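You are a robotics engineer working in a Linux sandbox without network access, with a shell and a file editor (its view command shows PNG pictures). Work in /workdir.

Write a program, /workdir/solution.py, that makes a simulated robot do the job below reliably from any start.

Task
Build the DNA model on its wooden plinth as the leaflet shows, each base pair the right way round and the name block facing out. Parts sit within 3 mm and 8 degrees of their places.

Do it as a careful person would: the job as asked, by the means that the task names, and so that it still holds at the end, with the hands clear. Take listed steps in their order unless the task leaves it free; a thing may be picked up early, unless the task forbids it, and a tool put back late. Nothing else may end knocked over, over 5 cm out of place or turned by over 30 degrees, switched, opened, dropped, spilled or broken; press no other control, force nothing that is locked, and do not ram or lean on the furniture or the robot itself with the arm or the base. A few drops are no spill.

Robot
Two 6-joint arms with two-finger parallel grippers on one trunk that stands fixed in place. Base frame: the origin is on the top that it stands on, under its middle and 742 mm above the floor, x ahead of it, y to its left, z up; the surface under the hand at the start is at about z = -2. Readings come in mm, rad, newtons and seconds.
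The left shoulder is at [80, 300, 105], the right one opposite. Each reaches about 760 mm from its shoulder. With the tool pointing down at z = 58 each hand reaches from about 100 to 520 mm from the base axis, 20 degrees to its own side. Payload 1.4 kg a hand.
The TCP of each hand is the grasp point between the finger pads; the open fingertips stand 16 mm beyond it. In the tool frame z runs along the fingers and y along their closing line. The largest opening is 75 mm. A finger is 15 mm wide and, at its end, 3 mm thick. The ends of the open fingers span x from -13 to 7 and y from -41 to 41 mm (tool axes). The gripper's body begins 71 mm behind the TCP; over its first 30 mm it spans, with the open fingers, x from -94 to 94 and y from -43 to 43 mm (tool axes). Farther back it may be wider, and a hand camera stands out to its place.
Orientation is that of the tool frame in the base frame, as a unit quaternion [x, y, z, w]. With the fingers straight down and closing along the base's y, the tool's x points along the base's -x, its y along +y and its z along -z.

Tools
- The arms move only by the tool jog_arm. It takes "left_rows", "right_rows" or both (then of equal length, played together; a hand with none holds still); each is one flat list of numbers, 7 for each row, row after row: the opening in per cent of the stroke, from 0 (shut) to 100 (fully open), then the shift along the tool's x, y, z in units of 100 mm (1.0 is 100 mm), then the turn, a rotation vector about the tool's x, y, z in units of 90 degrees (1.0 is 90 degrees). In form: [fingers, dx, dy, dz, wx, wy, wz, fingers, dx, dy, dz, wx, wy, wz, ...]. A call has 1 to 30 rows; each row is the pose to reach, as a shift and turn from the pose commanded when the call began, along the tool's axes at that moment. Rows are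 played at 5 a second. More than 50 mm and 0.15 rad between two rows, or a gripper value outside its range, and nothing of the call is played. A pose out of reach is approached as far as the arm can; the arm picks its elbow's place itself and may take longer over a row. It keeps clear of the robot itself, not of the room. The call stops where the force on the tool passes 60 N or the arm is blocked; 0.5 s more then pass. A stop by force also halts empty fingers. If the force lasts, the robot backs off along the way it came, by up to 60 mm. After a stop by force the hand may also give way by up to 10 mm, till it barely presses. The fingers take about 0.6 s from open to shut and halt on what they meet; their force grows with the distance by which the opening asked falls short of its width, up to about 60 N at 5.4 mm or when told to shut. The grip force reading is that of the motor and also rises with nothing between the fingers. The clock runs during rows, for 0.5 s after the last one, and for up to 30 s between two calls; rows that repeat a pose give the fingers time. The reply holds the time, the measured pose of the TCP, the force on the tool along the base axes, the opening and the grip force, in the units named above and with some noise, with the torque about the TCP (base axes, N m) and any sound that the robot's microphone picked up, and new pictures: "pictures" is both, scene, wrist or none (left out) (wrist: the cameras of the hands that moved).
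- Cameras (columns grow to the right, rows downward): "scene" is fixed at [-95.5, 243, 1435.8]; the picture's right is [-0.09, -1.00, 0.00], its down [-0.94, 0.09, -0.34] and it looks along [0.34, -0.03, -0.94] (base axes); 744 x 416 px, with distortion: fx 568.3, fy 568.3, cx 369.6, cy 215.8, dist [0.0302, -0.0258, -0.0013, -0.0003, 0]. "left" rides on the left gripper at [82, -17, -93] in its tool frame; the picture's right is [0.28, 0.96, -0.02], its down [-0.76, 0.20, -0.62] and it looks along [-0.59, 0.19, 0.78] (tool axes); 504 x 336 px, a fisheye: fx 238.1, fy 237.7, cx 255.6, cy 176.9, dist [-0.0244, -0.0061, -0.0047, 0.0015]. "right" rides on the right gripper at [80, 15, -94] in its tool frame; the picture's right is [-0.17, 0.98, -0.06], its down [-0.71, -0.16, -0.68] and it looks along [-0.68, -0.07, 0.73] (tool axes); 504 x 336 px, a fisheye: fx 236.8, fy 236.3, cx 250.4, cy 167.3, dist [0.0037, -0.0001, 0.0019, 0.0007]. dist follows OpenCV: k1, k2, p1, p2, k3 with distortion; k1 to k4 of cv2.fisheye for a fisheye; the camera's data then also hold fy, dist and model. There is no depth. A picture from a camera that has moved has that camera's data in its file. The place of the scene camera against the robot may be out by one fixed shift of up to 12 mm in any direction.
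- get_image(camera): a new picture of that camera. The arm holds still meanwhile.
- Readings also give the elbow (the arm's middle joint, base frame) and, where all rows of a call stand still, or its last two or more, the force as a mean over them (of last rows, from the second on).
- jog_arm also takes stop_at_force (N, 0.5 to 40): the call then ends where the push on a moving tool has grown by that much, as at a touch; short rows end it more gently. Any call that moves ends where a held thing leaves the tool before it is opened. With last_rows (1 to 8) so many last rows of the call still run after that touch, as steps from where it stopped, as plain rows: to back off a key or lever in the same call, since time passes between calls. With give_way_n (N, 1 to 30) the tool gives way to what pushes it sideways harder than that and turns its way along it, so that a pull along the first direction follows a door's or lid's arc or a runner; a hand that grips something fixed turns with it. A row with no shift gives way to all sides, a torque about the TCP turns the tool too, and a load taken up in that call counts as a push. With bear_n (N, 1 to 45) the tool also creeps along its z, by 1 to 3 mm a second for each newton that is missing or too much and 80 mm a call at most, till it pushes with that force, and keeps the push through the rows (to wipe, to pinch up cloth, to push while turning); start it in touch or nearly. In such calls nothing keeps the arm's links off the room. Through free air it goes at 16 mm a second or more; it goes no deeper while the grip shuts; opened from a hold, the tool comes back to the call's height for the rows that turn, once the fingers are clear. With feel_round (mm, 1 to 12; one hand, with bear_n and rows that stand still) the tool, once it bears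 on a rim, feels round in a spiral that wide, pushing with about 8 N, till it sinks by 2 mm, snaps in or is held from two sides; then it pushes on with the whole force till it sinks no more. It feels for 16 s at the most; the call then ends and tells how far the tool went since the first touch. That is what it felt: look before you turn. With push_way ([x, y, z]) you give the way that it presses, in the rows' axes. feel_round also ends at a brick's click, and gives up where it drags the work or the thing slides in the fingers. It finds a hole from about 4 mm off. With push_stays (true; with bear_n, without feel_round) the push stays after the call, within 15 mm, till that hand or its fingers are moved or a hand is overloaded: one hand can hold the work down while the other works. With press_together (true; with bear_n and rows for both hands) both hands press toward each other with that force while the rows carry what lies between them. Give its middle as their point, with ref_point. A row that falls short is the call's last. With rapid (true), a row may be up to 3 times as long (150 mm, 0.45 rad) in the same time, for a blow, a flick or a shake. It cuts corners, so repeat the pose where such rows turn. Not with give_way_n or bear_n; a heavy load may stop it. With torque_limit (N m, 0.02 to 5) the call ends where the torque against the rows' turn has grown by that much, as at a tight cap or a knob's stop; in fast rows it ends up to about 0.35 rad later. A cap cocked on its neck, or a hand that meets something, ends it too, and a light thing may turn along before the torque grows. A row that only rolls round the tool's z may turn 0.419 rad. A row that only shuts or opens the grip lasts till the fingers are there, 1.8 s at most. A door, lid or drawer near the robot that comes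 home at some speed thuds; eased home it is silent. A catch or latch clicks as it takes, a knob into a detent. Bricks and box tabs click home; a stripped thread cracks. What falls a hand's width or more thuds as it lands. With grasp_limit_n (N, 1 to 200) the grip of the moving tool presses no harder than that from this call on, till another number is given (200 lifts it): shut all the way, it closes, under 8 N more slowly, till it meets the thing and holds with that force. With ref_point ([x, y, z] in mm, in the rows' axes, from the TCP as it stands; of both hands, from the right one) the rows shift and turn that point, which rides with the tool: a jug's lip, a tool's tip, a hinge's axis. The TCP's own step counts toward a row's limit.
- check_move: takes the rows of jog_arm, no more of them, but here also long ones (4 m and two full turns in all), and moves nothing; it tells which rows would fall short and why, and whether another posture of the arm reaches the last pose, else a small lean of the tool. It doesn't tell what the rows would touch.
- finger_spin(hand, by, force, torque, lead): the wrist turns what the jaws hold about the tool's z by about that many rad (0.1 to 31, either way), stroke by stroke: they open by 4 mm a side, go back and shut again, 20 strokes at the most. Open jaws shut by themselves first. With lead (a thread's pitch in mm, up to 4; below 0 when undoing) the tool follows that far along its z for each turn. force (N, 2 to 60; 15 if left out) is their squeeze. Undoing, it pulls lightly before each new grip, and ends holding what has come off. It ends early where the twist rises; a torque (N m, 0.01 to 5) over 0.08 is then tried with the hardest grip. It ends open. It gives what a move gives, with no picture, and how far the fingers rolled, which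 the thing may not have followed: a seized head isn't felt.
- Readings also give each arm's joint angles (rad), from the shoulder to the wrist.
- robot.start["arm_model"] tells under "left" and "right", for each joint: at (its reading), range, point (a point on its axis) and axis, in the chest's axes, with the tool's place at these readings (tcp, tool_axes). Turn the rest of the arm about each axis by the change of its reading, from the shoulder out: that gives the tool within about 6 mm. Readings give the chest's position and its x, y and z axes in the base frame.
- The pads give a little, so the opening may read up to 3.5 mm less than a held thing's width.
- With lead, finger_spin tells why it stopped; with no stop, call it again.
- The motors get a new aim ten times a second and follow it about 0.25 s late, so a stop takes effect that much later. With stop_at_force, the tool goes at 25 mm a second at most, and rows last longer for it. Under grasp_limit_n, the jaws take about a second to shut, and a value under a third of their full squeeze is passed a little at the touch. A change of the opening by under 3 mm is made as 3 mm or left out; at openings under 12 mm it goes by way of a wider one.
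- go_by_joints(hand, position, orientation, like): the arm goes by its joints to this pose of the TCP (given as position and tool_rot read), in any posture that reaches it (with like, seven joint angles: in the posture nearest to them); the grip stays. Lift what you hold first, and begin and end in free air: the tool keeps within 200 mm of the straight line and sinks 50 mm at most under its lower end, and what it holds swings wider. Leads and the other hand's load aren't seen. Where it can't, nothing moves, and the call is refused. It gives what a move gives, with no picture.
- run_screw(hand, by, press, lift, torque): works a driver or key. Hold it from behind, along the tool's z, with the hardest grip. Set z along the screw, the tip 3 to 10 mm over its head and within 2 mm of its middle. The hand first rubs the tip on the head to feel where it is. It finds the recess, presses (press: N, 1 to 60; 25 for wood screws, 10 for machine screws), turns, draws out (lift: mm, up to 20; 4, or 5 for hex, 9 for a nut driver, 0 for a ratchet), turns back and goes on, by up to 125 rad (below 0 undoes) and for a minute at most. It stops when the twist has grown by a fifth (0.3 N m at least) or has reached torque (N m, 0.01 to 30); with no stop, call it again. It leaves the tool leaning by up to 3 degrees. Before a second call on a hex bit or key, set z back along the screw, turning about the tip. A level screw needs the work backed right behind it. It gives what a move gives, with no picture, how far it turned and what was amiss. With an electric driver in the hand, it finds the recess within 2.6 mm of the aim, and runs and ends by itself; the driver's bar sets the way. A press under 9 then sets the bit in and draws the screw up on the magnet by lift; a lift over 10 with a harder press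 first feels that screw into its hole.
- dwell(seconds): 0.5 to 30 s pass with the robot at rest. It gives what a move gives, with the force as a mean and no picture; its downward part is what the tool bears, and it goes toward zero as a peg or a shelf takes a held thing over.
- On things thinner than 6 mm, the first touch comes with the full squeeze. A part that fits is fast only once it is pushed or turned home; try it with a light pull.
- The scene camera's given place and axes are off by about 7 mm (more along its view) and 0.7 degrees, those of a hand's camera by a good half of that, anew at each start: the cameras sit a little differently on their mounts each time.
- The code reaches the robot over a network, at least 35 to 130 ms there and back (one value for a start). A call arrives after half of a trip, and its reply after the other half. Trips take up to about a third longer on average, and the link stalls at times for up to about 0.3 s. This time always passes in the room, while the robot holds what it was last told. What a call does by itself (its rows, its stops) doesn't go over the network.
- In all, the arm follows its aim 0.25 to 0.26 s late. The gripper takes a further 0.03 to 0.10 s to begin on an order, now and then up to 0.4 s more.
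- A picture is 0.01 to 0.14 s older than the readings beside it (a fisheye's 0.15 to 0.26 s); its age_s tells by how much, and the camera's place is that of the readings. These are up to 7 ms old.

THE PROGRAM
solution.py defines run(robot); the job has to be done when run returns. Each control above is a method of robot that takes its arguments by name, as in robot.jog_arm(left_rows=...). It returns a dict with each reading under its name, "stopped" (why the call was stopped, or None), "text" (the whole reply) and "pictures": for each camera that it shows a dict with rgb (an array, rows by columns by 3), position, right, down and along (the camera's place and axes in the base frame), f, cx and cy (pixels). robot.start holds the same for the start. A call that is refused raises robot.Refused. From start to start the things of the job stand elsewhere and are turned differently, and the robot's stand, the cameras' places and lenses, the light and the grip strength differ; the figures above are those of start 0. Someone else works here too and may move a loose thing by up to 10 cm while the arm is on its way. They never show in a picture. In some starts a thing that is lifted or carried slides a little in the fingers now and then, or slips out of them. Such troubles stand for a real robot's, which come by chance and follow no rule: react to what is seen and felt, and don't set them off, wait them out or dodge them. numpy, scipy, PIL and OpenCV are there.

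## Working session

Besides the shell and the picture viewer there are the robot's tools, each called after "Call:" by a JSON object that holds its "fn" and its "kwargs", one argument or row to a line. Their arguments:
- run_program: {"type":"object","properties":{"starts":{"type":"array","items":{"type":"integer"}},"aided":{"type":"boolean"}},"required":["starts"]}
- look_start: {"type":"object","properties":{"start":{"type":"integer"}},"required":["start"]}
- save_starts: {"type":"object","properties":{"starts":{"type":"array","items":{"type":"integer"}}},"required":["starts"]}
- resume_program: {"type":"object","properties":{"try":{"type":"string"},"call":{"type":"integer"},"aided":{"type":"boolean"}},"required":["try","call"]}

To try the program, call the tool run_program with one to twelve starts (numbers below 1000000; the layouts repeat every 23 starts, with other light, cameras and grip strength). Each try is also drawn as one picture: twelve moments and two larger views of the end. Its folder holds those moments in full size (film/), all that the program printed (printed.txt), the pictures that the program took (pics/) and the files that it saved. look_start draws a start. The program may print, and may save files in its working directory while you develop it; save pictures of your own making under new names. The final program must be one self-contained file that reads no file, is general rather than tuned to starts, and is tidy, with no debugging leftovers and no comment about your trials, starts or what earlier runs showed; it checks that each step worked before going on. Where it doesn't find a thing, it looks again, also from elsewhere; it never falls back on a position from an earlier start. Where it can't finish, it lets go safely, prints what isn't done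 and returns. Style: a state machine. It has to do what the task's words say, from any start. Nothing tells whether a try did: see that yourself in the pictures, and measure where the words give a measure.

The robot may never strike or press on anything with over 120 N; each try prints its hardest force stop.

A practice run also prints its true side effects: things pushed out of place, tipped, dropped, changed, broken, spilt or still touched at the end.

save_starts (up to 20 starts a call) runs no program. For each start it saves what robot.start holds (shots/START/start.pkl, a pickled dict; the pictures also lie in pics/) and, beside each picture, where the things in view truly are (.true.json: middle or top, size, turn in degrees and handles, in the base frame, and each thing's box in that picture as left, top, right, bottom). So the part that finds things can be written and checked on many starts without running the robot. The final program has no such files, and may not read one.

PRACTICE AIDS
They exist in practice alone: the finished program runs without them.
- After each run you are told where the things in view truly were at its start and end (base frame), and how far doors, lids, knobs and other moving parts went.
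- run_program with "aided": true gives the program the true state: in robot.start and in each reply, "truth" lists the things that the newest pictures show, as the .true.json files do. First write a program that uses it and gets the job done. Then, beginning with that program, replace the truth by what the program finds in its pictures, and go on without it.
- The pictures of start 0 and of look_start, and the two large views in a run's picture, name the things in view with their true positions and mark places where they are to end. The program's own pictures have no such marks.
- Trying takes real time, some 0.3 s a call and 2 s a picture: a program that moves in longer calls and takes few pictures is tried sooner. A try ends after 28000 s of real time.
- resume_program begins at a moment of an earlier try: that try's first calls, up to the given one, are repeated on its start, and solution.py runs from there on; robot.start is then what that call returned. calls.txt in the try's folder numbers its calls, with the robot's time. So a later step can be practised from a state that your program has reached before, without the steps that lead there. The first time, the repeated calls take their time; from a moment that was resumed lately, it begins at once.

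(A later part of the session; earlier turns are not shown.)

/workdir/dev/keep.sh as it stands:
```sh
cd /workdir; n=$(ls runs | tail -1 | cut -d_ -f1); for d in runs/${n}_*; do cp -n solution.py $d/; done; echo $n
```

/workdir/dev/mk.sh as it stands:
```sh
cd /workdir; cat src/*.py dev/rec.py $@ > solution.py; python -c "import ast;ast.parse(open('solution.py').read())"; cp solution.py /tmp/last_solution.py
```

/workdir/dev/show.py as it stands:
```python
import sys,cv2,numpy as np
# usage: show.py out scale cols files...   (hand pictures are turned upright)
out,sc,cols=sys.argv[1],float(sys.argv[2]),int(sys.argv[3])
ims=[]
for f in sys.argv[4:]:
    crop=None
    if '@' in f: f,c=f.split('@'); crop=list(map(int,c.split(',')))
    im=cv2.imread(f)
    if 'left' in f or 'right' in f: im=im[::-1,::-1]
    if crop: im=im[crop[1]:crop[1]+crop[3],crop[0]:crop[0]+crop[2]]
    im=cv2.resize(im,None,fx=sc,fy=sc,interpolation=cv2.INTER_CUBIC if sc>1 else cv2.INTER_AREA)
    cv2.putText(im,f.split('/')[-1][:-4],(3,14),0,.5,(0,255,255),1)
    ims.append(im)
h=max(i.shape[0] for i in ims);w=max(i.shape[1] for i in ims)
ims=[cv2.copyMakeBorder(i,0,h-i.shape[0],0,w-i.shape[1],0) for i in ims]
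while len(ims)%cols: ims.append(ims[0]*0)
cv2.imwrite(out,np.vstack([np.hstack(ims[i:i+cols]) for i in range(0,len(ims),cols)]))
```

Call:
{"fn": "run_program", "kwargs": {
  "starts": [224,225,226,227,228,229,230,231,232,233,234,243]
}}

```text
start 224: the program ran to its end; ended at 794 s after 362 calls; force stops 0; side effects: none; picture: runs/039_start224/film.png
truly, at the start (base frame, mm): model plinth middle [256.0, 236.0, 20.0], turned -62.0 degrees; name block middle [419.0, -92.0, 3.0], turned 6.0 degrees; backbone rung middle [188.0, 342.0, 7.0], turned 3.0 degrees; green and red base pair middle [312.0, 2.0, -2.0], turned -177.0 degrees; backbone rung middle [176.0, 451.0, 7.0], turned 14.0 degrees; green and red base pair middle [94.0, 121.0, -2.0], turned 42.0 degrees; backbone rung middle [168.0, 538.0, 7.0], turned 12.0 degrees; yellow and blue base pair middle [400.0, -41.0, -2.0], turned -172.0 degrees; backbone rung middle [74.0, 667.0, 7.0], turned 168.0 degrees; yellow and blue base pair middle [398.0, 120.0, -2.0], turned 8.0 degrees; backbone rung middle [378.0, 314.0, 7.0], turned 116.0 degrees; yellow and blue base pair middle [357.0, 50.0, -2.0], turned 177.0 degrees; backbone rung middle [446.0, 443.0, 7.0], turned -178.0 degrees; green and red base pair middle [274.0, -140.0, -2.0], turned 0.0 degrees; backbone rung middle [387.0, 524.0, 7.0], turned 14.0 degrees; green and red base pair middle [255.0, 87.0, -2.0], turned -15.0 degrees
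truly, at the end (base frame, mm): model plinth middle [256.0, 236.0, 20.0], turned -62.0 degrees; name block middle [208.0, 210.0, 25.0], turned -62.0 degrees; backbone rung middle [256.0, 236.0, 73.0], turned -45.0 degrees; green and red base pair middle [257.0, 237.0, 150.0], turned -82.0 degrees; backbone rung middle [256.0, 236.0, 92.0], turned -9.0 degrees; green and red base pair middle [257.0, 236.0, 74.0], turned 135.0 degrees; backbone rung middle [256.0, 237.0, 130.0], turned -118.0 degrees; yellow and blue base pair middle [256.0, 238.0, 207.0], turned 26.0 degrees; backbone rung middle [256.0, 237.0, 168.0], turned -46.0 degrees; yellow and blue base pair middle [256.0, 236.0, 93.0], turned -10.0 degrees; backbone rung middle [256.0, 236.0, 54.0], turned 99.0 degrees; yellow and blue base pair middle [256.0, 237.0, 131.0], turned -118.0 degrees; backbone rung middle [256.0, 236.0, 111.0], turned -154.0 degrees; green and red base pair middle [256.0, 237.0, 188.0], turned 170.0 degrees; backbone rung middle [257.0, 237.0, 149.0], turned -82.0 degrees; green and red base pair middle [256.0, 236.0, 55.0], turned -82.0 degrees
The leaflet's strand is ATGGCTAAC.
The model is built.

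start 225: the program ran to its end; ended at 790 s after 356 calls; force stops 0; side effects: none; picture: runs/039_start225/film.png
truly, at the start (base frame, mm): model plinth middle [328.0, -108.0, 20.0], turned -88.0 degrees; name block middle [464.0, -427.0, 3.0], turned 27.0 degrees; backbone rung middle [184.0, 10.0, 6.0], turned -70.0 degrees; green and red base pair middle [176.0, -277.0, -2.0], turned 9.0 degrees; backbone rung middle [474.0, -60.0, 6.0], turned 155.0 degrees; green and red base pair middle [172.0, -216.0, -2.0], turned 2.0 degrees; backbone rung middle [321.0, 13.0, 6.0], turned 172.0 degrees; yellow and blue base pair middle [501.0, -353.0, -2.0], turned -172.0 degrees; backbone rung middle [333.0, 365.0, 6.0], turned -84.0 degrees; yellow and blue base pair middle [439.0, -217.0, -2.0], turned -126.0 degrees; backbone rung middle [462.0, 43.0, 6.0], turned -3.0 degrees; yellow and blue base pair middle [237.0, -399.0, -2.0], turned -180.0 degrees; backbone rung middle [368.0, 162.0, 6.0], turned 31.0 degrees; green and red base pair middle [295.0, -235.0, -2.0], turned 174.0 degrees; backbone rung middle [187.0, 204.0, 6.0], turned 178.0 degrees; green and red base pair middle [402.0, -390.0, -2.0], turned 3.0 degrees
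truly, at the end (base frame, mm): model plinth middle [328.0, -108.0, 20.0], turned -88.0 degrees; name block middle [274.0, -111.0, 25.0], turned -88.0 degrees; backbone rung middle [328.0, -108.0, 72.0], turned -72.0 degrees; green and red base pair middle [328.0, -109.0, 187.0], turned 144.0 degrees; backbone rung middle [328.0, -108.0, 91.0], turned 144.0 degrees; green and red base pair middle [328.0, -108.0, 74.0], turned 108.0 degrees; backbone rung middle [328.0, -109.0, 53.0], turned 72.0 degrees; yellow and blue base pair middle [328.0, -108.0, 130.0], turned -144.0 degrees; backbone rung middle [328.0, -109.0, 186.0], turned 144.0 degrees; yellow and blue base pair middle [328.0, -108.0, 93.0], turned -36.0 degrees; backbone rung middle [328.0, -108.0, 110.0], turned 0.0 degrees; yellow and blue base pair middle [328.0, -109.0, 207.0], turned 0.0 degrees; backbone rung middle [328.0, -108.0, 129.0], turned 36.0 degrees; green and red base pair middle [328.0, -109.0, 55.0], turned -108.0 degrees; backbone rung middle [328.0, -108.0, 148.0], turned 72.0 degrees; green and red base pair middle [328.0, -108.0, 168.0], turned 108.0 degrees
The leaflet's strand is ATGGCTAAC.
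Setback: the G-C pair is not where it was
The model is built.

start 226: the program ran to its end; ended at 833 s after 380 calls; force stops 0; side effects: none; picture: runs/039_start226/film.png
truly, at the start (base frame, mm): model plinth middle [275.0, 252.0, 22.0], turned -85.0 degrees; name block middle [254.0, -143.0, 4.0], turned 19.0 degrees; backbone rung middle [232.0, 366.0, 8.0], turned 3.0 degrees; green and red base pair middle [238.0, 81.0, -1.0], turned 14.0 degrees; backbone rung middle [213.0, 461.0, 8.0], turned 17.0 degrees; green and red base pair middle [244.0, 12.0, -1.0], turned -178.0 degrees; backbone rung middle [43.0, 487.0, 8.0], turned 12.0 degrees; yellow and blue base pair middle [268.0, 138.0, -1.0], turned -7.0 degrees; backbone rung middle [213.0, 603.0, 8.0], turned 179.0 degrees; yellow and blue base pair middle [288.0, -83.0, -1.0], turned -179.0 degrees; backbone rung middle [414.0, 340.0, 8.0], turned 12.0 degrees; yellow and blue base pair middle [141.0, -26.0, -1.0], turned -148.0 degrees; backbone rung middle [403.0, 455.0, 8.0], turned 14.0 degrees; green and red base pair middle [377.0, -28.0, -1.0], turned -17.0 degrees; backbone rung middle [387.0, 535.0, 8.0], turned -13.0 degrees; green and red base pair middle [399.0, 113.0, -1.0], turned 1.0 degrees
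truly, at the end (base frame, mm): model plinth middle [275.0, 252.0, 22.0], turned -85.0 degrees; name block middle [220.0, 248.0, 26.0], turned -85.0 degrees; backbone rung middle [275.0, 252.0, 56.0], turned -105.0 degrees; green and red base pair middle [275.0, 252.0, 174.0], turned 111.0 degrees; backbone rung middle [275.0, 252.0, 114.0], turned 3.0 degrees; green and red base pair middle [275.0, 252.0, 76.0], turned 111.0 degrees; backbone rung middle [276.0, 252.0, 172.0], turned -69.0 degrees; yellow and blue base pair middle [275.0, 252.0, 96.0], turned -33.0 degrees; backbone rung middle [275.0, 252.0, 153.0], turned 75.0 degrees; yellow and blue base pair middle [275.0, 252.0, 213.0], turned 2.0 degrees; backbone rung middle [275.0, 252.0, 75.0], turned -69.0 degrees; yellow and blue base pair middle [275.0, 252.0, 135.0], turned -142.0 degrees; backbone rung middle [275.0, 252.0, 95.0], turned -33.0 degrees; green and red base pair middle [276.0, 252.0, 193.0], turned 146.0 degrees; backbone rung middle [275.0, 252.0, 133.0], turned -141.0 degrees; green and red base pair middle [275.0, 252.0, 154.0], turned -106.0 degrees
The leaflet's strand is ATGGCTAAC.
Setback: the G-C pair is not where it was
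The model is built.

start 227: the program ran to its end; ended at 840 s after 372 calls; force stops 0; side effects: none; picture: runs/039_start227/film.png
truly, at the start (base frame, mm): model plinth middle [308.0, -142.0, 18.0], turned -86.0 degrees; name block middle [394.0, -469.0, 2.0], turned -12.0 degrees; backbone rung middle [302.0, -13.0, 5.0], turned 14.0 degrees; green and red base pair middle [298.0, -324.0, -4.0], turned 7.0 degrees; backbone rung middle [285.0, 83.0, 5.0], turned 12.0 degrees; green and red base pair middle [315.0, -509.0, -4.0], turned 21.0 degrees; backbone rung middle [299.0, 183.0, 5.0], turned 27.0 degrees; yellow and blue base pair middle [296.0, -388.0, -4.0], turned -10.0 degrees; backbone rung middle [573.0, 187.0, 5.0], turned 119.0 degrees; yellow and blue base pair middle [290.0, -282.0, -4.0], turned 175.0 degrees; backbone rung middle [461.0, -95.0, 5.0], turned -51.0 degrees; yellow and blue base pair middle [252.0, -422.0, -4.0], turned 172.0 degrees; backbone rung middle [448.0, 9.0, 5.0], turned -171.0 degrees; green and red base pair middle [443.0, -441.0, -4.0], turned -12.0 degrees; backbone rung middle [402.0, 361.0, 5.0], turned 134.0 degrees; green and red base pair middle [415.0, -335.0, -4.0], turned 6.0 degrees
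truly, at the end (base frame, mm): model plinth middle [308.0, -142.0, 18.0], turned -86.0 degrees; name block middle [257.0, -145.0, 22.0], turned -87.0 degrees; backbone rung middle [308.0, -142.0, 67.0], turned -71.0 degrees; green and red base pair middle [309.0, -141.0, 139.0], turned -107.0 degrees; backbone rung middle [308.0, -141.0, 102.0], turned 1.0 degrees; green and red base pair middle [308.0, -142.0, 50.0], turned -106.0 degrees; backbone rung middle [309.0, -142.0, 156.0], turned -71.0 degrees; yellow and blue base pair middle [308.0, -141.0, 86.0], turned -35.0 degrees; backbone rung middle [309.0, -142.0, 174.0], turned 145.0 degrees; yellow and blue base pair middle [309.0, -141.0, 104.0], turned 1.0 degrees; backbone rung middle [308.0, -142.0, 49.0], turned -106.0 degrees; yellow and blue base pair middle [309.0, -142.0, 193.0], turned 1.0 degrees; backbone rung middle [308.0, -141.0, 120.0], turned -143.0 degrees; green and red base pair middle [309.0, -142.0, 175.0], turned 145.0 degrees; backbone rung middle [309.0, -142.0, 192.0], turned 1.0 degrees; green and red base pair middle [309.0, -142.0, 157.0], turned 111.0 degrees
The leaflet's strand is ATGGCTAAC.
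Setback: the rung is not where it was
The model is built.

start 228: the program ran to its end; ended at 785 s after 356 calls; force stops 0; side effects: none; picture: runs/039_start228/film.png
truly, at the start (base frame, mm): model plinth middle [304.0, 191.0, 22.0], turned -96.0 degrees; name block middle [456.0, -157.0, 4.0], turned -23.0 degrees; backbone rung middle [189.0, 348.0, 8.0], turned -118.0 degrees; green and red base pair middle [146.0, 28.0, -2.0], turned -18.0 degrees; backbone rung middle [438.0, 718.0, 8.0], turned -166.0 degrees; green and red base pair middle [402.0, -57.0, -2.0], turned -164.0 degrees; backbone rung middle [354.0, 483.0, 8.0], turned 31.0 degrees; yellow and blue base pair middle [266.0, 55.0, -2.0], turned 5.0 degrees; backbone rung middle [152.0, 469.0, 8.0], turned -2.0 degrees; yellow and blue base pair middle [436.0, -92.0, -2.0], turned 13.0 degrees; backbone rung middle [414.0, 319.0, 8.0], turned -154.0 degrees; yellow and blue base pair middle [418.0, 7.0, -2.0], turned -8.0 degrees; backbone rung middle [464.0, 153.0, 8.0], turned 122.0 degrees; green and red base pair middle [408.0, 73.0, -2.0], turned -11.0 degrees; backbone rung middle [603.0, 443.0, 8.0], turned -69.0 degrees; green and red base pair middle [290.0, 0.0, -2.0], turned -177.0 degrees
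truly, at the end (base frame, mm): model plinth middle [304.0, 191.0, 22.0], turned -96.0 degrees; name block middle [248.0, 196.0, 27.0], turned -96.0 degrees; backbone rung middle [304.0, 191.0, 96.0], turned 137.0 degrees; green and red base pair middle [305.0, 192.0, 176.0], turned 101.0 degrees; backbone rung middle [305.0, 192.0, 194.0], turned 137.0 degrees; green and red base pair middle [305.0, 191.0, 156.0], turned -116.0 degrees; backbone rung middle [304.0, 191.0, 115.0], turned -8.0 degrees; yellow and blue base pair middle [304.0, 191.0, 97.0], turned -43.0 degrees; backbone rung middle [304.0, 191.0, 135.0], turned -152.0 degrees; yellow and blue base pair middle [305.0, 192.0, 216.0], turned -7.0 degrees; backbone rung middle [304.0, 191.0, 56.0], turned -116.0 degrees; yellow and blue base pair middle [305.0, 191.0, 137.0], turned -152.0 degrees; backbone rung middle [304.0, 191.0, 76.0], turned 100.0 degrees; green and red base pair middle [304.0, 191.0, 58.0], turned -115.0 degrees; backbone rung middle [304.0, 192.0, 175.0], turned -80.0 degrees; green and red base pair middle [304.0, 191.0, 77.0], turned 101.0 degrees
The leaflet's strand is ATGGCTAAC.
The model is built.

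start 229: the program ran to its end; ended at 1083 s after 486 calls; force stops 0; side effects: none; picture: runs/039_start229/film.png
truly, at the start (base frame, mm): model plinth middle [370.0, 276.0, 25.0], turned -98.0 degrees; name block middle [349.0, -140.0, 9.0], turned -39.0 degrees; backbone rung middle [204.0, 327.0, 12.0], turned -9.0 degrees; green and red base pair middle [196.0, -43.0, 4.0], turned -34.0 degrees; backbone rung middle [214.0, 398.0, 12.0], turned -12.0 degrees; green and red base pair middle [242.0, -131.0, 4.0], turned 24.0 degrees; backbone rung middle [223.0, 549.0, 12.0], turned 133.0 degrees; yellow and blue base pair middle [344.0, -53.0, 4.0], turned 178.0 degrees; backbone rung middle [240.0, 700.0, 12.0], turned 17.0 degrees; yellow and blue base pair middle [469.0, 67.0, 4.0], turned 176.0 degrees; backbone rung middle [624.0, 489.0, 12.0], turned 64.0 degrees; yellow and blue base pair middle [202.0, 176.0, 4.0], turned -160.0 degrees; backbone rung middle [489.0, 441.0, 12.0], turned -8.0 degrees; green and red base pair middle [221.0, 91.0, 4.0], turned -143.0 degrees; backbone rung middle [433.0, 572.0, 12.0], turned 112.0 degrees; green and red base pair middle [416.0, 129.0, 4.0], turned 156.0 degrees
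truly, at the end (base frame, mm): model plinth middle [371.0, 276.0, 25.0], turned -98.0 degrees; name block middle [322.0, 282.0, 29.0], turned -98.0 degrees; backbone rung middle [371.0, 276.0, 55.0], turned -118.0 degrees; green and red base pair middle [370.0, 275.0, 179.0], turned 135.0 degrees; backbone rung middle [371.0, 276.0, 72.0], turned -81.0 degrees; green and red base pair middle [371.0, 276.0, 161.0], turned 99.0 degrees; backbone rung middle [372.0, 276.0, 90.0], turned 135.0 degrees; yellow and blue base pair middle [371.0, 276.0, 126.0], turned -153.0 degrees; backbone rung middle [371.0, 276.0, 142.0], turned 63.0 degrees; yellow and blue base pair middle [371.0, 276.0, 109.0], turned -9.0 degrees; backbone rung middle [370.0, 276.0, 195.0], turned -9.0 degrees; yellow and blue base pair middle [372.0, 276.0, 91.0], turned -45.0 degrees; backbone rung middle [371.0, 276.0, 107.0], turned -9.0 degrees; green and red base pair middle [371.0, 275.0, 74.0], turned 98.0 degrees; backbone rung middle [371.0, 276.0, 125.0], turned 27.0 degrees; green and red base pair middle [371.0, 276.0, 56.0], turned -117.0 degrees
The leaflet's strand is ATGGCTAAC.
Setback: name block does not sit right
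Setback: the jaws did not shut on the name block
Setback: the jaws did not shut on the name block
Setback: the jaws did not shut on the name block
Setback: the jaws did not shut on the name block
Setback: the jaws did not shut on the rung
Setback: the jaws did not shut on the rung
Setback: the jaws do not get around the A-T pair
The model is built.

start 230: the program ran to its end; ended at 742 s after 341 calls; force stops 0; side effects: none; picture: runs/039_start230/film.png
truly, at the start (base frame, mm): model plinth middle [342.0, 211.0, 24.0], turned -99.0 degrees; name block middle [467.0, -135.0, 8.0], turned -24.0 degrees; backbone rung middle [166.0, 218.0, 11.0], turned -75.0 degrees; green and red base pair middle [170.0, -49.0, 2.0], turned 29.0 degrees; backbone rung middle [352.0, 415.0, 11.0], turned 11.0 degrees; green and red base pair middle [417.0, 96.0, 2.0], turned -2.0 degrees; backbone rung middle [277.0, 540.0, 11.0], turned 3.0 degrees; yellow and blue base pair middle [228.0, 83.0, 2.0], turned -29.0 degrees; backbone rung middle [173.0, 642.0, 11.0], turned -102.0 degrees; yellow and blue base pair middle [441.0, 5.0, 2.0], turned -162.0 degrees; backbone rung middle [489.0, 265.0, 11.0], turned 77.0 degrees; yellow and blue base pair middle [365.0, -98.0, 2.0], turned -179.0 degrees; backbone rung middle [488.0, 456.0, 11.0], turned 22.0 degrees; green and red base pair middle [215.0, 29.0, 2.0], turned -3.0 degrees; backbone rung middle [426.0, 663.0, 11.0], turned 69.0 degrees; green and red base pair middle [425.0, -50.0, 2.0], turned 2.0 degrees
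truly, at the end (base frame, mm): model plinth middle [342.0, 211.0, 24.0], turned -99.0 degrees; name block middle [290.0, 219.0, 29.0], turned -99.0 degrees; backbone rung middle [342.0, 211.0, 74.0], turned -83.0 degrees; green and red base pair middle [342.0, 211.0, 167.0], turned 97.0 degrees; backbone rung middle [342.0, 211.0, 93.0], turned -47.0 degrees; green and red base pair middle [342.0, 211.0, 57.0], turned -119.0 degrees; backbone rung middle [342.0, 211.0, 111.0], turned -11.0 degrees; yellow and blue base pair middle [342.0, 211.0, 94.0], turned -47.0 degrees; backbone rung middle [342.0, 211.0, 148.0], turned -119.0 degrees; yellow and blue base pair middle [342.0, 211.0, 131.0], turned -155.0 degrees; backbone rung middle [342.0, 211.0, 56.0], turned 61.0 degrees; yellow and blue base pair middle [343.0, 211.0, 204.0], turned -11.0 degrees; backbone rung middle [342.0, 211.0, 129.0], turned 25.0 degrees; green and red base pair middle [342.0, 211.0, 149.0], turned -119.0 degrees; backbone rung middle [342.0, 211.0, 166.0], turned -83.0 degrees; green and red base pair middle [343.0, 211.0, 186.0], turned 133.0 degrees
The leaflet's strand is ATGGCTAAC.
The model is built.

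start 231: the program ran to its end; ended at 851 s after 386 calls; force stops 0; side effects: none; picture: runs/039_start231/film.png
truly, at the start (base frame, mm): model plinth middle [246.0, 223.0, 28.0], turned -95.0 degrees; name block middle [363.0, -167.0, 10.0], turned 28.0 degrees; backbone rung middle [268.0, 335.0, 14.0], turned -18.0 degrees; green and red base pair middle [202.0, -33.0, 4.0], turned -11.0 degrees; backbone rung middle [226.0, 469.0, 14.0], turned 20.0 degrees; green and red base pair middle [239.0, -118.0, 4.0], turned -8.0 degrees; backbone rung middle [284.0, 550.0, 14.0], turned -17.0 degrees; yellow and blue base pair middle [194.0, 13.0, 4.0], turned -5.0 degrees; backbone rung middle [296.0, 704.0, 14.0], turned 178.0 degrees; yellow and blue base pair middle [359.0, 44.0, 4.0], turned 3.0 degrees; backbone rung middle [419.0, 191.0, 14.0], turned -100.0 degrees; yellow and blue base pair middle [181.0, 74.0, 4.0], turned 167.0 degrees; backbone rung middle [532.0, 606.0, 14.0], turned -155.0 degrees; green and red base pair middle [396.0, -82.0, 4.0], turned -4.0 degrees; backbone rung middle [467.0, 504.0, 14.0], turned 160.0 degrees; green and red base pair middle [406.0, 85.0, 4.0], turned -29.0 degrees
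truly, at the end (base frame, mm): model plinth middle [246.0, 223.0, 28.0], turned -95.0 degrees; name block middle [189.0, 229.0, 33.0], turned -95.0 degrees; backbone rung middle [246.0, 223.0, 83.0], turned -79.0 degrees; green and red base pair middle [247.0, 224.0, 164.0], turned -115.0 degrees; backbone rung middle [246.0, 223.0, 103.0], turned -43.0 degrees; green and red base pair middle [247.0, 223.0, 204.0], turned 137.0 degrees; backbone rung middle [247.0, 223.0, 123.0], turned -7.0 degrees; yellow and blue base pair middle [246.0, 223.0, 104.0], turned -43.0 degrees; backbone rung middle [247.0, 224.0, 163.0], turned 65.0 degrees; yellow and blue base pair middle [247.0, 223.0, 124.0], turned -7.0 degrees; backbone rung middle [246.0, 223.0, 63.0], turned -115.0 degrees; yellow and blue base pair middle [247.0, 224.0, 144.0], turned -151.0 degrees; backbone rung middle [247.0, 224.0, 203.0], turned 137.0 degrees; green and red base pair middle [247.0, 224.0, 184.0], turned 101.0 degrees; backbone rung middle [247.0, 224.0, 143.0], turned 29.0 degrees; green and red base pair middle [246.0, 223.0, 64.0], turned -115.0 degrees
The leaflet's strand is ATGGCTAAC.
Setback: the A-T pair is not where it was
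The model is built.

start 232: the program ran to its end; ended at 748 s after 338 calls; force stops 0; side effects: none; picture: runs/039_start232/film.png
truly, at the start (base frame, mm): model plinth middle [298.0, -190.0, 19.0], turned -49.0 degrees; name block middle [578.0, -510.0, 3.0], turned 12.0 degrees; backbone rung middle [345.0, -34.0, 6.0], turned 23.0 degrees; green and red base pair middle [186.0, -452.0, -3.0], turned -25.0 degrees; backbone rung middle [329.0, 70.0, 6.0], turned -6.0 degrees; green and red base pair middle [331.0, -444.0, -3.0], turned 177.0 degrees; backbone rung middle [253.0, 162.0, 6.0], turned -1.0 degrees; yellow and blue base pair middle [451.0, -491.0, -3.0], turned 0.0 degrees; backbone rung middle [263.0, 328.0, 6.0], turned -67.0 degrees; yellow and blue base pair middle [487.0, -289.0, -3.0], turned -15.0 degrees; backbone rung middle [534.0, -210.0, 6.0], turned -94.0 degrees; yellow and blue base pair middle [331.0, -378.0, -3.0], turned -173.0 degrees; backbone rung middle [455.0, -46.0, 6.0], turned -92.0 degrees; green and red base pair middle [439.0, -413.0, -3.0], turned 10.0 degrees; backbone rung middle [587.0, 99.0, 6.0], turned -30.0 degrees; green and red base pair middle [483.0, -363.0, -3.0], turned -12.0 degrees
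truly, at the end (base frame, mm): model plinth middle [298.0, -190.0, 19.0], turned -49.0 degrees; name block middle [259.0, -223.0, 23.0], turned -49.0 degrees; backbone rung middle [298.0, -190.0, 50.0], turned -69.0 degrees; green and red base pair middle [298.0, -191.0, 142.0], turned -69.0 degrees; backbone rung middle [298.0, -190.0, 68.0], turned -33.0 degrees; green and red base pair middle [298.0, -190.0, 70.0], turned 147.0 degrees; backbone rung middle [298.0, -190.0, 140.0], turned -69.0 degrees; yellow and blue base pair middle [298.0, -191.0, 196.0], turned 39.0 degrees; backbone rung middle [298.0, -191.0, 194.0], turned -141.0 degrees; yellow and blue base pair middle [299.0, -190.0, 88.0], turned 3.0 degrees; backbone rung middle [299.0, -190.0, 104.0], turned -141.0 degrees; yellow and blue base pair middle [299.0, -190.0, 124.0], turned -105.0 degrees; backbone rung middle [299.0, -190.0, 86.0], turned -177.0 degrees; green and red base pair middle [299.0, -191.0, 160.0], turned 147.0 degrees; backbone rung middle [299.0, -191.0, 158.0], turned -33.0 degrees; green and red base pair middle [298.0, -191.0, 178.0], turned -177.0 degrees
The leaflet's strand is ATGGCTAAC.
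The model is built.

start 233: the program ran to its end; ended at 820 s after 366 calls; force stops 0; side effects: none; picture: runs/039_start233/film.png
truly, at the start (base frame, mm): model plinth middle [358.0, -193.0, 17.0], turned -90.0 degrees; name block middle [619.0, -547.0, 1.0], turned 108.0 degrees; backbone rung middle [156.0, -76.0, 4.0], turned 74.0 degrees; green and red base pair middle [238.0, -350.0, -4.0], turned -165.0 degrees; backbone rung middle [424.0, 299.0, 4.0], turned -150.0 degrees; green and red base pair middle [449.0, -500.0, -4.0], turned -166.0 degrees; backbone rung middle [217.0, 68.0, 4.0], turned 180.0 degrees; yellow and blue base pair middle [295.0, -580.0, -4.0], turned -153.0 degrees; backbone rung middle [158.0, 192.0, 4.0], turned 62.0 degrees; yellow and blue base pair middle [460.0, -342.0, -4.0], turned 34.0 degrees; backbone rung middle [485.0, -216.0, 4.0], turned -70.0 degrees; yellow and blue base pair middle [472.0, -427.0, -4.0], turned -159.0 degrees; backbone rung middle [435.0, -44.0, 4.0], turned 67.0 degrees; green and red base pair middle [253.0, -401.0, -4.0], turned -3.0 degrees; backbone rung middle [563.0, 111.0, 4.0], turned 7.0 degrees; green and red base pair middle [373.0, -381.0, -4.0], turned -7.0 degrees
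truly, at the end (base frame, mm): model plinth middle [358.0, -193.0, 17.0], turned -90.0 degrees; name block middle [307.0, -193.0, 21.0], turned -90.0 degrees; backbone rung middle [358.0, -193.0, 84.0], turned -37.0 degrees; green and red base pair middle [359.0, -193.0, 49.0], turned -110.0 degrees; backbone rung middle [358.0, -193.0, 192.0], turned -2.0 degrees; green and red base pair middle [358.0, -193.0, 175.0], turned 143.0 degrees; backbone rung middle [358.0, -193.0, 102.0], turned 179.0 degrees; yellow and blue base pair middle [358.0, -193.0, 193.0], turned -2.0 degrees; backbone rung middle [358.0, -193.0, 138.0], turned 71.0 degrees; yellow and blue base pair middle [358.0, -193.0, 85.0], turned -37.0 degrees; backbone rung middle [358.0, -193.0, 48.0], turned -110.0 degrees; yellow and blue base pair middle [358.0, -193.0, 121.0], turned -145.0 degrees; backbone rung middle [358.0, -193.0, 66.0], turned 107.0 degrees; green and red base pair middle [359.0, -193.0, 157.0], turned 107.0 degrees; backbone rung middle [359.0, -193.0, 156.0], turned -73.0 degrees; green and red base pair middle [358.0, -193.0, 67.0], turned 106.0 degrees
The leaflet's strand is ATGGCTAAC.
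The model is built.

start 234: the program ran to its end; ended at 782 s after 356 calls; force stops 0; side effects: none; picture: runs/039_start234/film.png
truly, at the start (base frame, mm): model plinth middle [335.0, -136.0, 17.0], turned 91.0 degrees; name block middle [468.0, -459.0, 1.0], turned 0.0 degrees; backbone rung middle [247.0, 38.0, 4.0], turned 24.0 degrees; green and red base pair middle [459.0, -209.0, -4.0], turned -23.0 degrees; backbone rung middle [486.0, -117.0, 4.0], turned 101.0 degrees; green and red base pair middle [434.0, -333.0, -4.0], turned -160.0 degrees; backbone rung middle [325.0, 207.0, 4.0], turned 19.0 degrees; yellow and blue base pair middle [318.0, -460.0, -4.0], turned -180.0 degrees; backbone rung middle [258.0, 312.0, 4.0], turned -100.0 degrees; yellow and blue base pair middle [272.0, -294.0, -4.0], turned 5.0 degrees; backbone rung middle [139.0, 90.0, 4.0], turned 175.0 degrees; yellow and blue base pair middle [394.0, -293.0, -4.0], turned 12.0 degrees; backbone rung middle [551.0, 102.0, 4.0], turned -175.0 degrees; green and red base pair middle [226.0, -251.0, -4.0], turned -180.0 degrees; backbone rung middle [520.0, 191.0, 4.0], turned -177.0 degrees; green and red base pair middle [320.0, -400.0, -4.0], turned 173.0 degrees
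truly, at the end (base frame, mm): model plinth middle [335.0, -136.0, 17.0], turned 91.0 degrees; name block middle [386.0, -135.0, 21.0], turned 91.0 degrees; backbone rung middle [336.0, -136.0, 48.0], turned 71.0 degrees; green and red base pair middle [335.0, -136.0, 49.0], turned 71.0 degrees; backbone rung middle [336.0, -136.0, 65.0], turned 108.0 degrees; green and red base pair middle [336.0, -137.0, 137.0], turned 71.0 degrees; backbone rung middle [336.0, -137.0, 118.0], turned 35.0 degrees; yellow and blue base pair middle [336.0, -137.0, 102.0], turned 179.0 degrees; backbone rung middle [336.0, -137.0, 189.0], turned 179.0 degrees; yellow and blue base pair middle [336.0, -137.0, 120.0], turned 36.0 degrees; backbone rung middle [336.0, -136.0, 83.0], turned 144.0 degrees; yellow and blue base pair middle [336.0, -136.0, 84.0], turned 144.0 degrees; backbone rung middle [336.0, -137.0, 154.0], turned 107.0 degrees; green and red base pair middle [337.0, -137.0, 173.0], turned -37.0 degrees; backbone rung middle [336.0, -137.0, 171.0], turned 143.0 degrees; green and red base pair middle [336.0, -137.0, 155.0], turned -73.0 degrees
The leaflet's strand is ATGGCTAAC.
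The model is built.

start 243: the program ran to its end; ended at 815 s after 372 calls; force stops 0; side effects: none; picture: runs/039_start243/film.png
truly, at the start (base frame, mm): model plinth middle [241.0, 120.0, 19.0], turned 81.0 degrees; name block middle [346.0, -266.0, 1.0], turned -45.0 degrees; backbone rung middle [374.0, 252.0, 4.0], turned 0.0 degrees; green and red base pair middle [262.0, -92.0, -5.0], turned -177.0 degrees; backbone rung middle [264.0, 282.0, 4.0], turned -92.0 degrees; green and red base pair middle [382.0, -150.0, -5.0], turned -178.0 degrees; backbone rung middle [309.0, 421.0, 4.0], turned -22.0 degrees; yellow and blue base pair middle [118.0, -63.0, -5.0], turned 177.0 degrees; backbone rung middle [375.0, 521.0, 4.0], turned -16.0 degrees; yellow and blue base pair middle [391.0, 74.0, -5.0], turned -35.0 degrees; backbone rung middle [445.0, 146.0, 4.0], turned 146.0 degrees; yellow and blue base pair middle [177.0, -140.0, -5.0], turned 7.0 degrees; backbone rung middle [497.0, 330.0, 4.0], turned -3.0 degrees; green and red base pair middle [407.0, -192.0, -5.0], turned 0.0 degrees; backbone rung middle [609.0, 378.0, 4.0], turned 142.0 degrees; green and red base pair middle [394.0, 0.0, -5.0], turned -9.0 degrees
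truly, at the end (base frame, mm): model plinth middle [241.0, 120.0, 19.0], turned 81.0 degrees; name block middle [296.0, 111.0, 23.0], turned 81.0 degrees; backbone rung middle [241.0, 119.0, 72.0], turned -83.0 degrees; green and red base pair middle [241.0, 120.0, 151.0], turned 60.0 degrees; backbone rung middle [241.0, 119.0, 52.0], turned -119.0 degrees; green and red base pair middle [241.0, 120.0, 171.0], turned -84.0 degrees; backbone rung middle [241.0, 119.0, 111.0], turned -11.0 degrees; yellow and blue base pair middle [241.0, 119.0, 93.0], turned 133.0 degrees; backbone rung middle [241.0, 120.0, 150.0], turned -119.0 degrees; yellow and blue base pair middle [241.0, 120.0, 132.0], turned 25.0 degrees; backbone rung middle [241.0, 119.0, 91.0], turned 133.0 degrees; yellow and blue base pair middle [242.0, 119.0, 112.0], turned 169.0 degrees; backbone rung middle [241.0, 119.0, 130.0], turned 25.0 degrees; green and red base pair middle [241.0, 119.0, 190.0], turned -48.0 degrees; backbone rung middle [242.0, 119.0, 189.0], turned 132.0 degrees; green and red base pair middle [241.0, 119.0, 73.0], turned -83.0 degrees
The leaflet's strand is ATGGCTAAC.
The model is built.
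```

```bash
cd /workdir && sh dev/keep.sh; python dev/show.py view/a.png 0.9 4 $(for d in runs/039_*; do ls $d/pics/*.png | tail -3 | head -1; done); sh dev/mk.sh
```

```text
039
```

View /workdir/view/a.png

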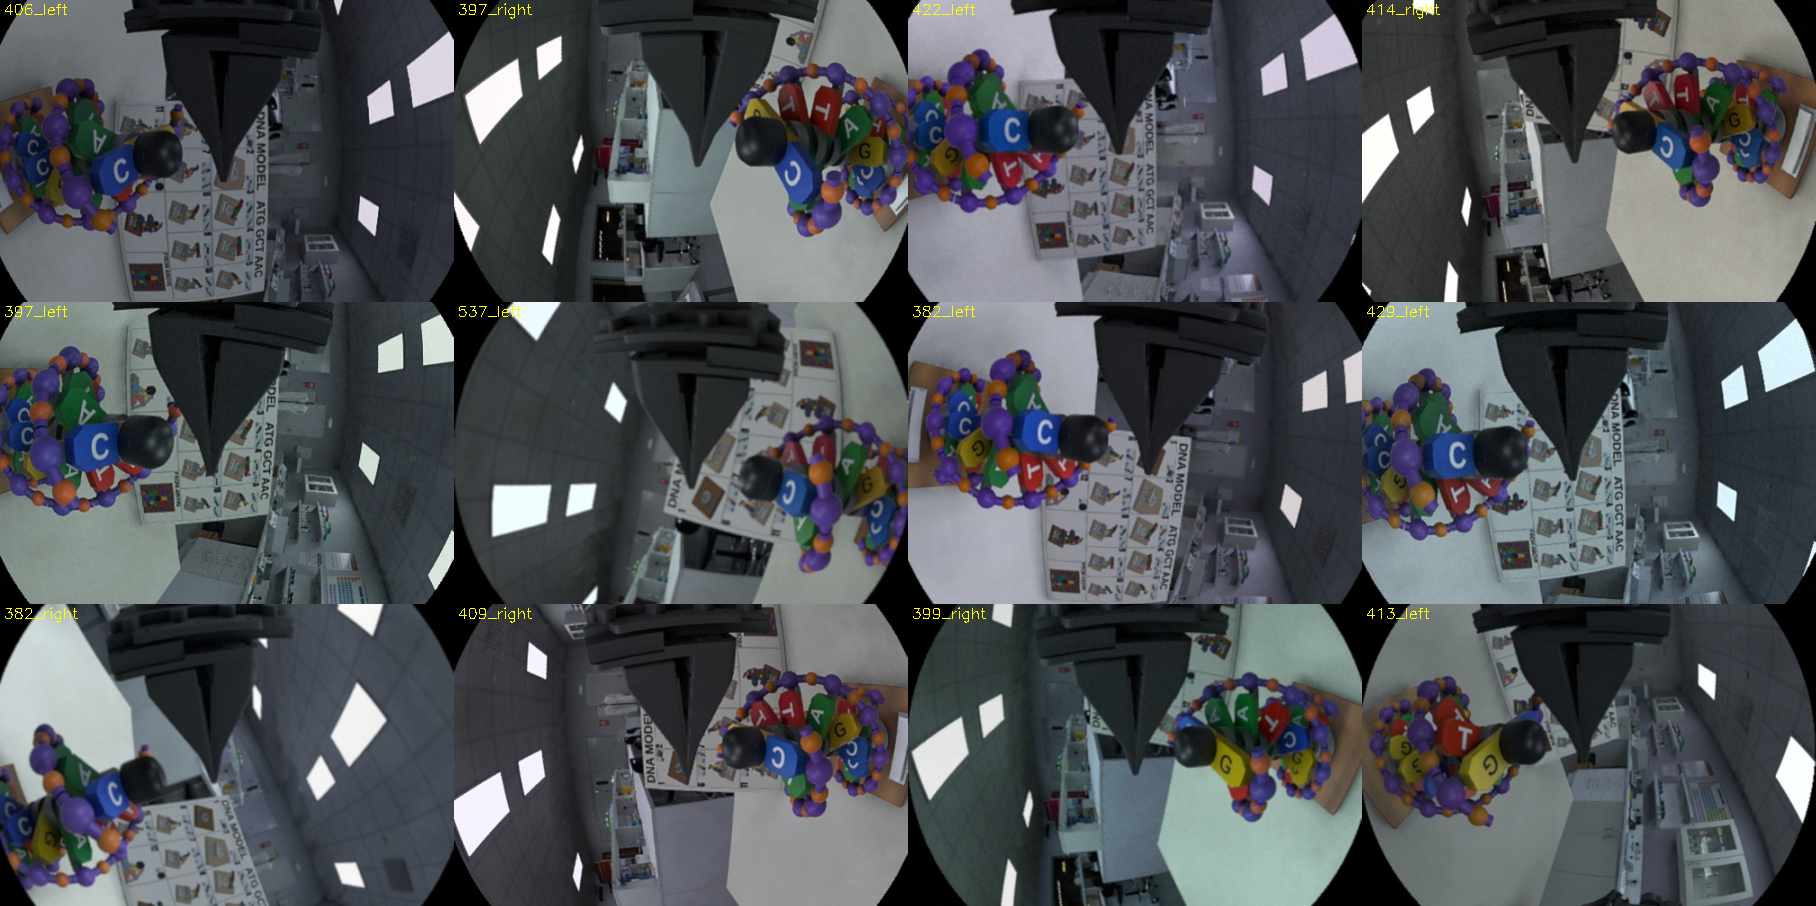

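Call:
{"fn": "run_program", "kwargs": {
  "starts": [229],
  "aided": true
}}

```text
start 229: the program ran to its end; ended at 1071 s after 483 calls; force stops 0; side effects: none; picture: runs/040_start229/film.png
truly, at the start (base frame, mm): model plinth middle [370.0, 276.0, 25.0], turned -98.0 degrees; name block middle [349.0, -140.0, 9.0], turned -39.0 degrees; backbone rung middle [204.0, 327.0, 12.0], turned -9.0 degrees; green and red base pair middle [196.0, -43.0, 4.0], turned -34.0 degrees; backbone rung middle [214.0, 398.0, 12.0], turned -12.0 degrees; green and red base pair middle [242.0, -131.0, 4.0], turned 24.0 degrees; backbone rung middle [223.0, 549.0, 12.0], turned 133.0 degrees; yellow and blue base pair middle [344.0, -53.0, 4.0], turned 178.0 degrees; backbone rung middle [240.0, 700.0, 12.0], turned 17.0 degrees; yellow and blue base pair middle [469.0, 67.0, 4.0], turned 176.0 degrees; backbone rung middle [624.0, 489.0, 12.0], turned 64.0 degrees; yellow and blue base pair middle [202.0, 176.0, 4.0], turned -160.0 degrees; backbone rung middle [489.0, 441.0, 12.0], turned -8.0 degrees; green and red base pair middle [221.0, 91.0, 4.0], turned -143.0 degrees; backbone rung middle [433.0, 572.0, 12.0], turned 112.0 degrees; green and red base pair middle [416.0, 129.0, 4.0], turned 156.0 degrees
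truly, at the end (base frame, mm): model plinth middle [372.0, 276.0, 25.0], turned -94.0 degrees; name block middle [323.0, 280.0, 29.0], turned -95.0 degrees; backbone rung middle [372.0, 276.0, 72.0], turned -78.0 degrees; green and red base pair middle [373.0, 276.0, 161.0], turned 101.0 degrees; backbone rung middle [372.0, 276.0, 55.0], turned -114.0 degrees; green and red base pair middle [373.0, 276.0, 179.0], turned 137.0 degrees; backbone rung middle [372.0, 276.0, 90.0], turned 138.0 degrees; yellow and blue base pair middle [373.0, 276.0, 126.0], turned -151.0 degrees; backbone rung middle [373.0, 276.0, 142.0], turned -115.0 degrees; yellow and blue base pair middle [373.0, 276.0, 109.0], turned -6.0 degrees; backbone rung middle [372.0, 276.0, 195.0], turned 173.0 degrees; yellow and blue base pair middle [373.0, 276.0, 91.0], turned -42.0 degrees; backbone rung middle [373.0, 276.0, 107.0], turned -6.0 degrees; green and red base pair middle [373.0, 276.0, 74.0], turned 102.0 degrees; backbone rung middle [373.0, 276.0, 125.0], turned 29.0 degrees; green and red base pair middle [372.0, 276.0, 56.0], turned -115.0 degrees
26 moves 3 setbacks; The model is built.
```

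```bash
cd /workdir && sh dev/keep.sh; ls runs | tail -20; wc -l runs/040_start229/trace.txt; diff <(python dev/final.py >/dev/null 2>&1; cat solution.py) /tmp/final_v3.py && echo same
```

```text
040
037_start220
038_start120
038_start126
038_start132
038_start140
038_start205
038_start220
039_start224
039_start225
039_start226
039_start227
039_start228
039_start229
039_start230
039_start231
039_start232
039_start233
039_start234
039_start243
040_start229
307 runs/040_start229/trace.txt
same
```

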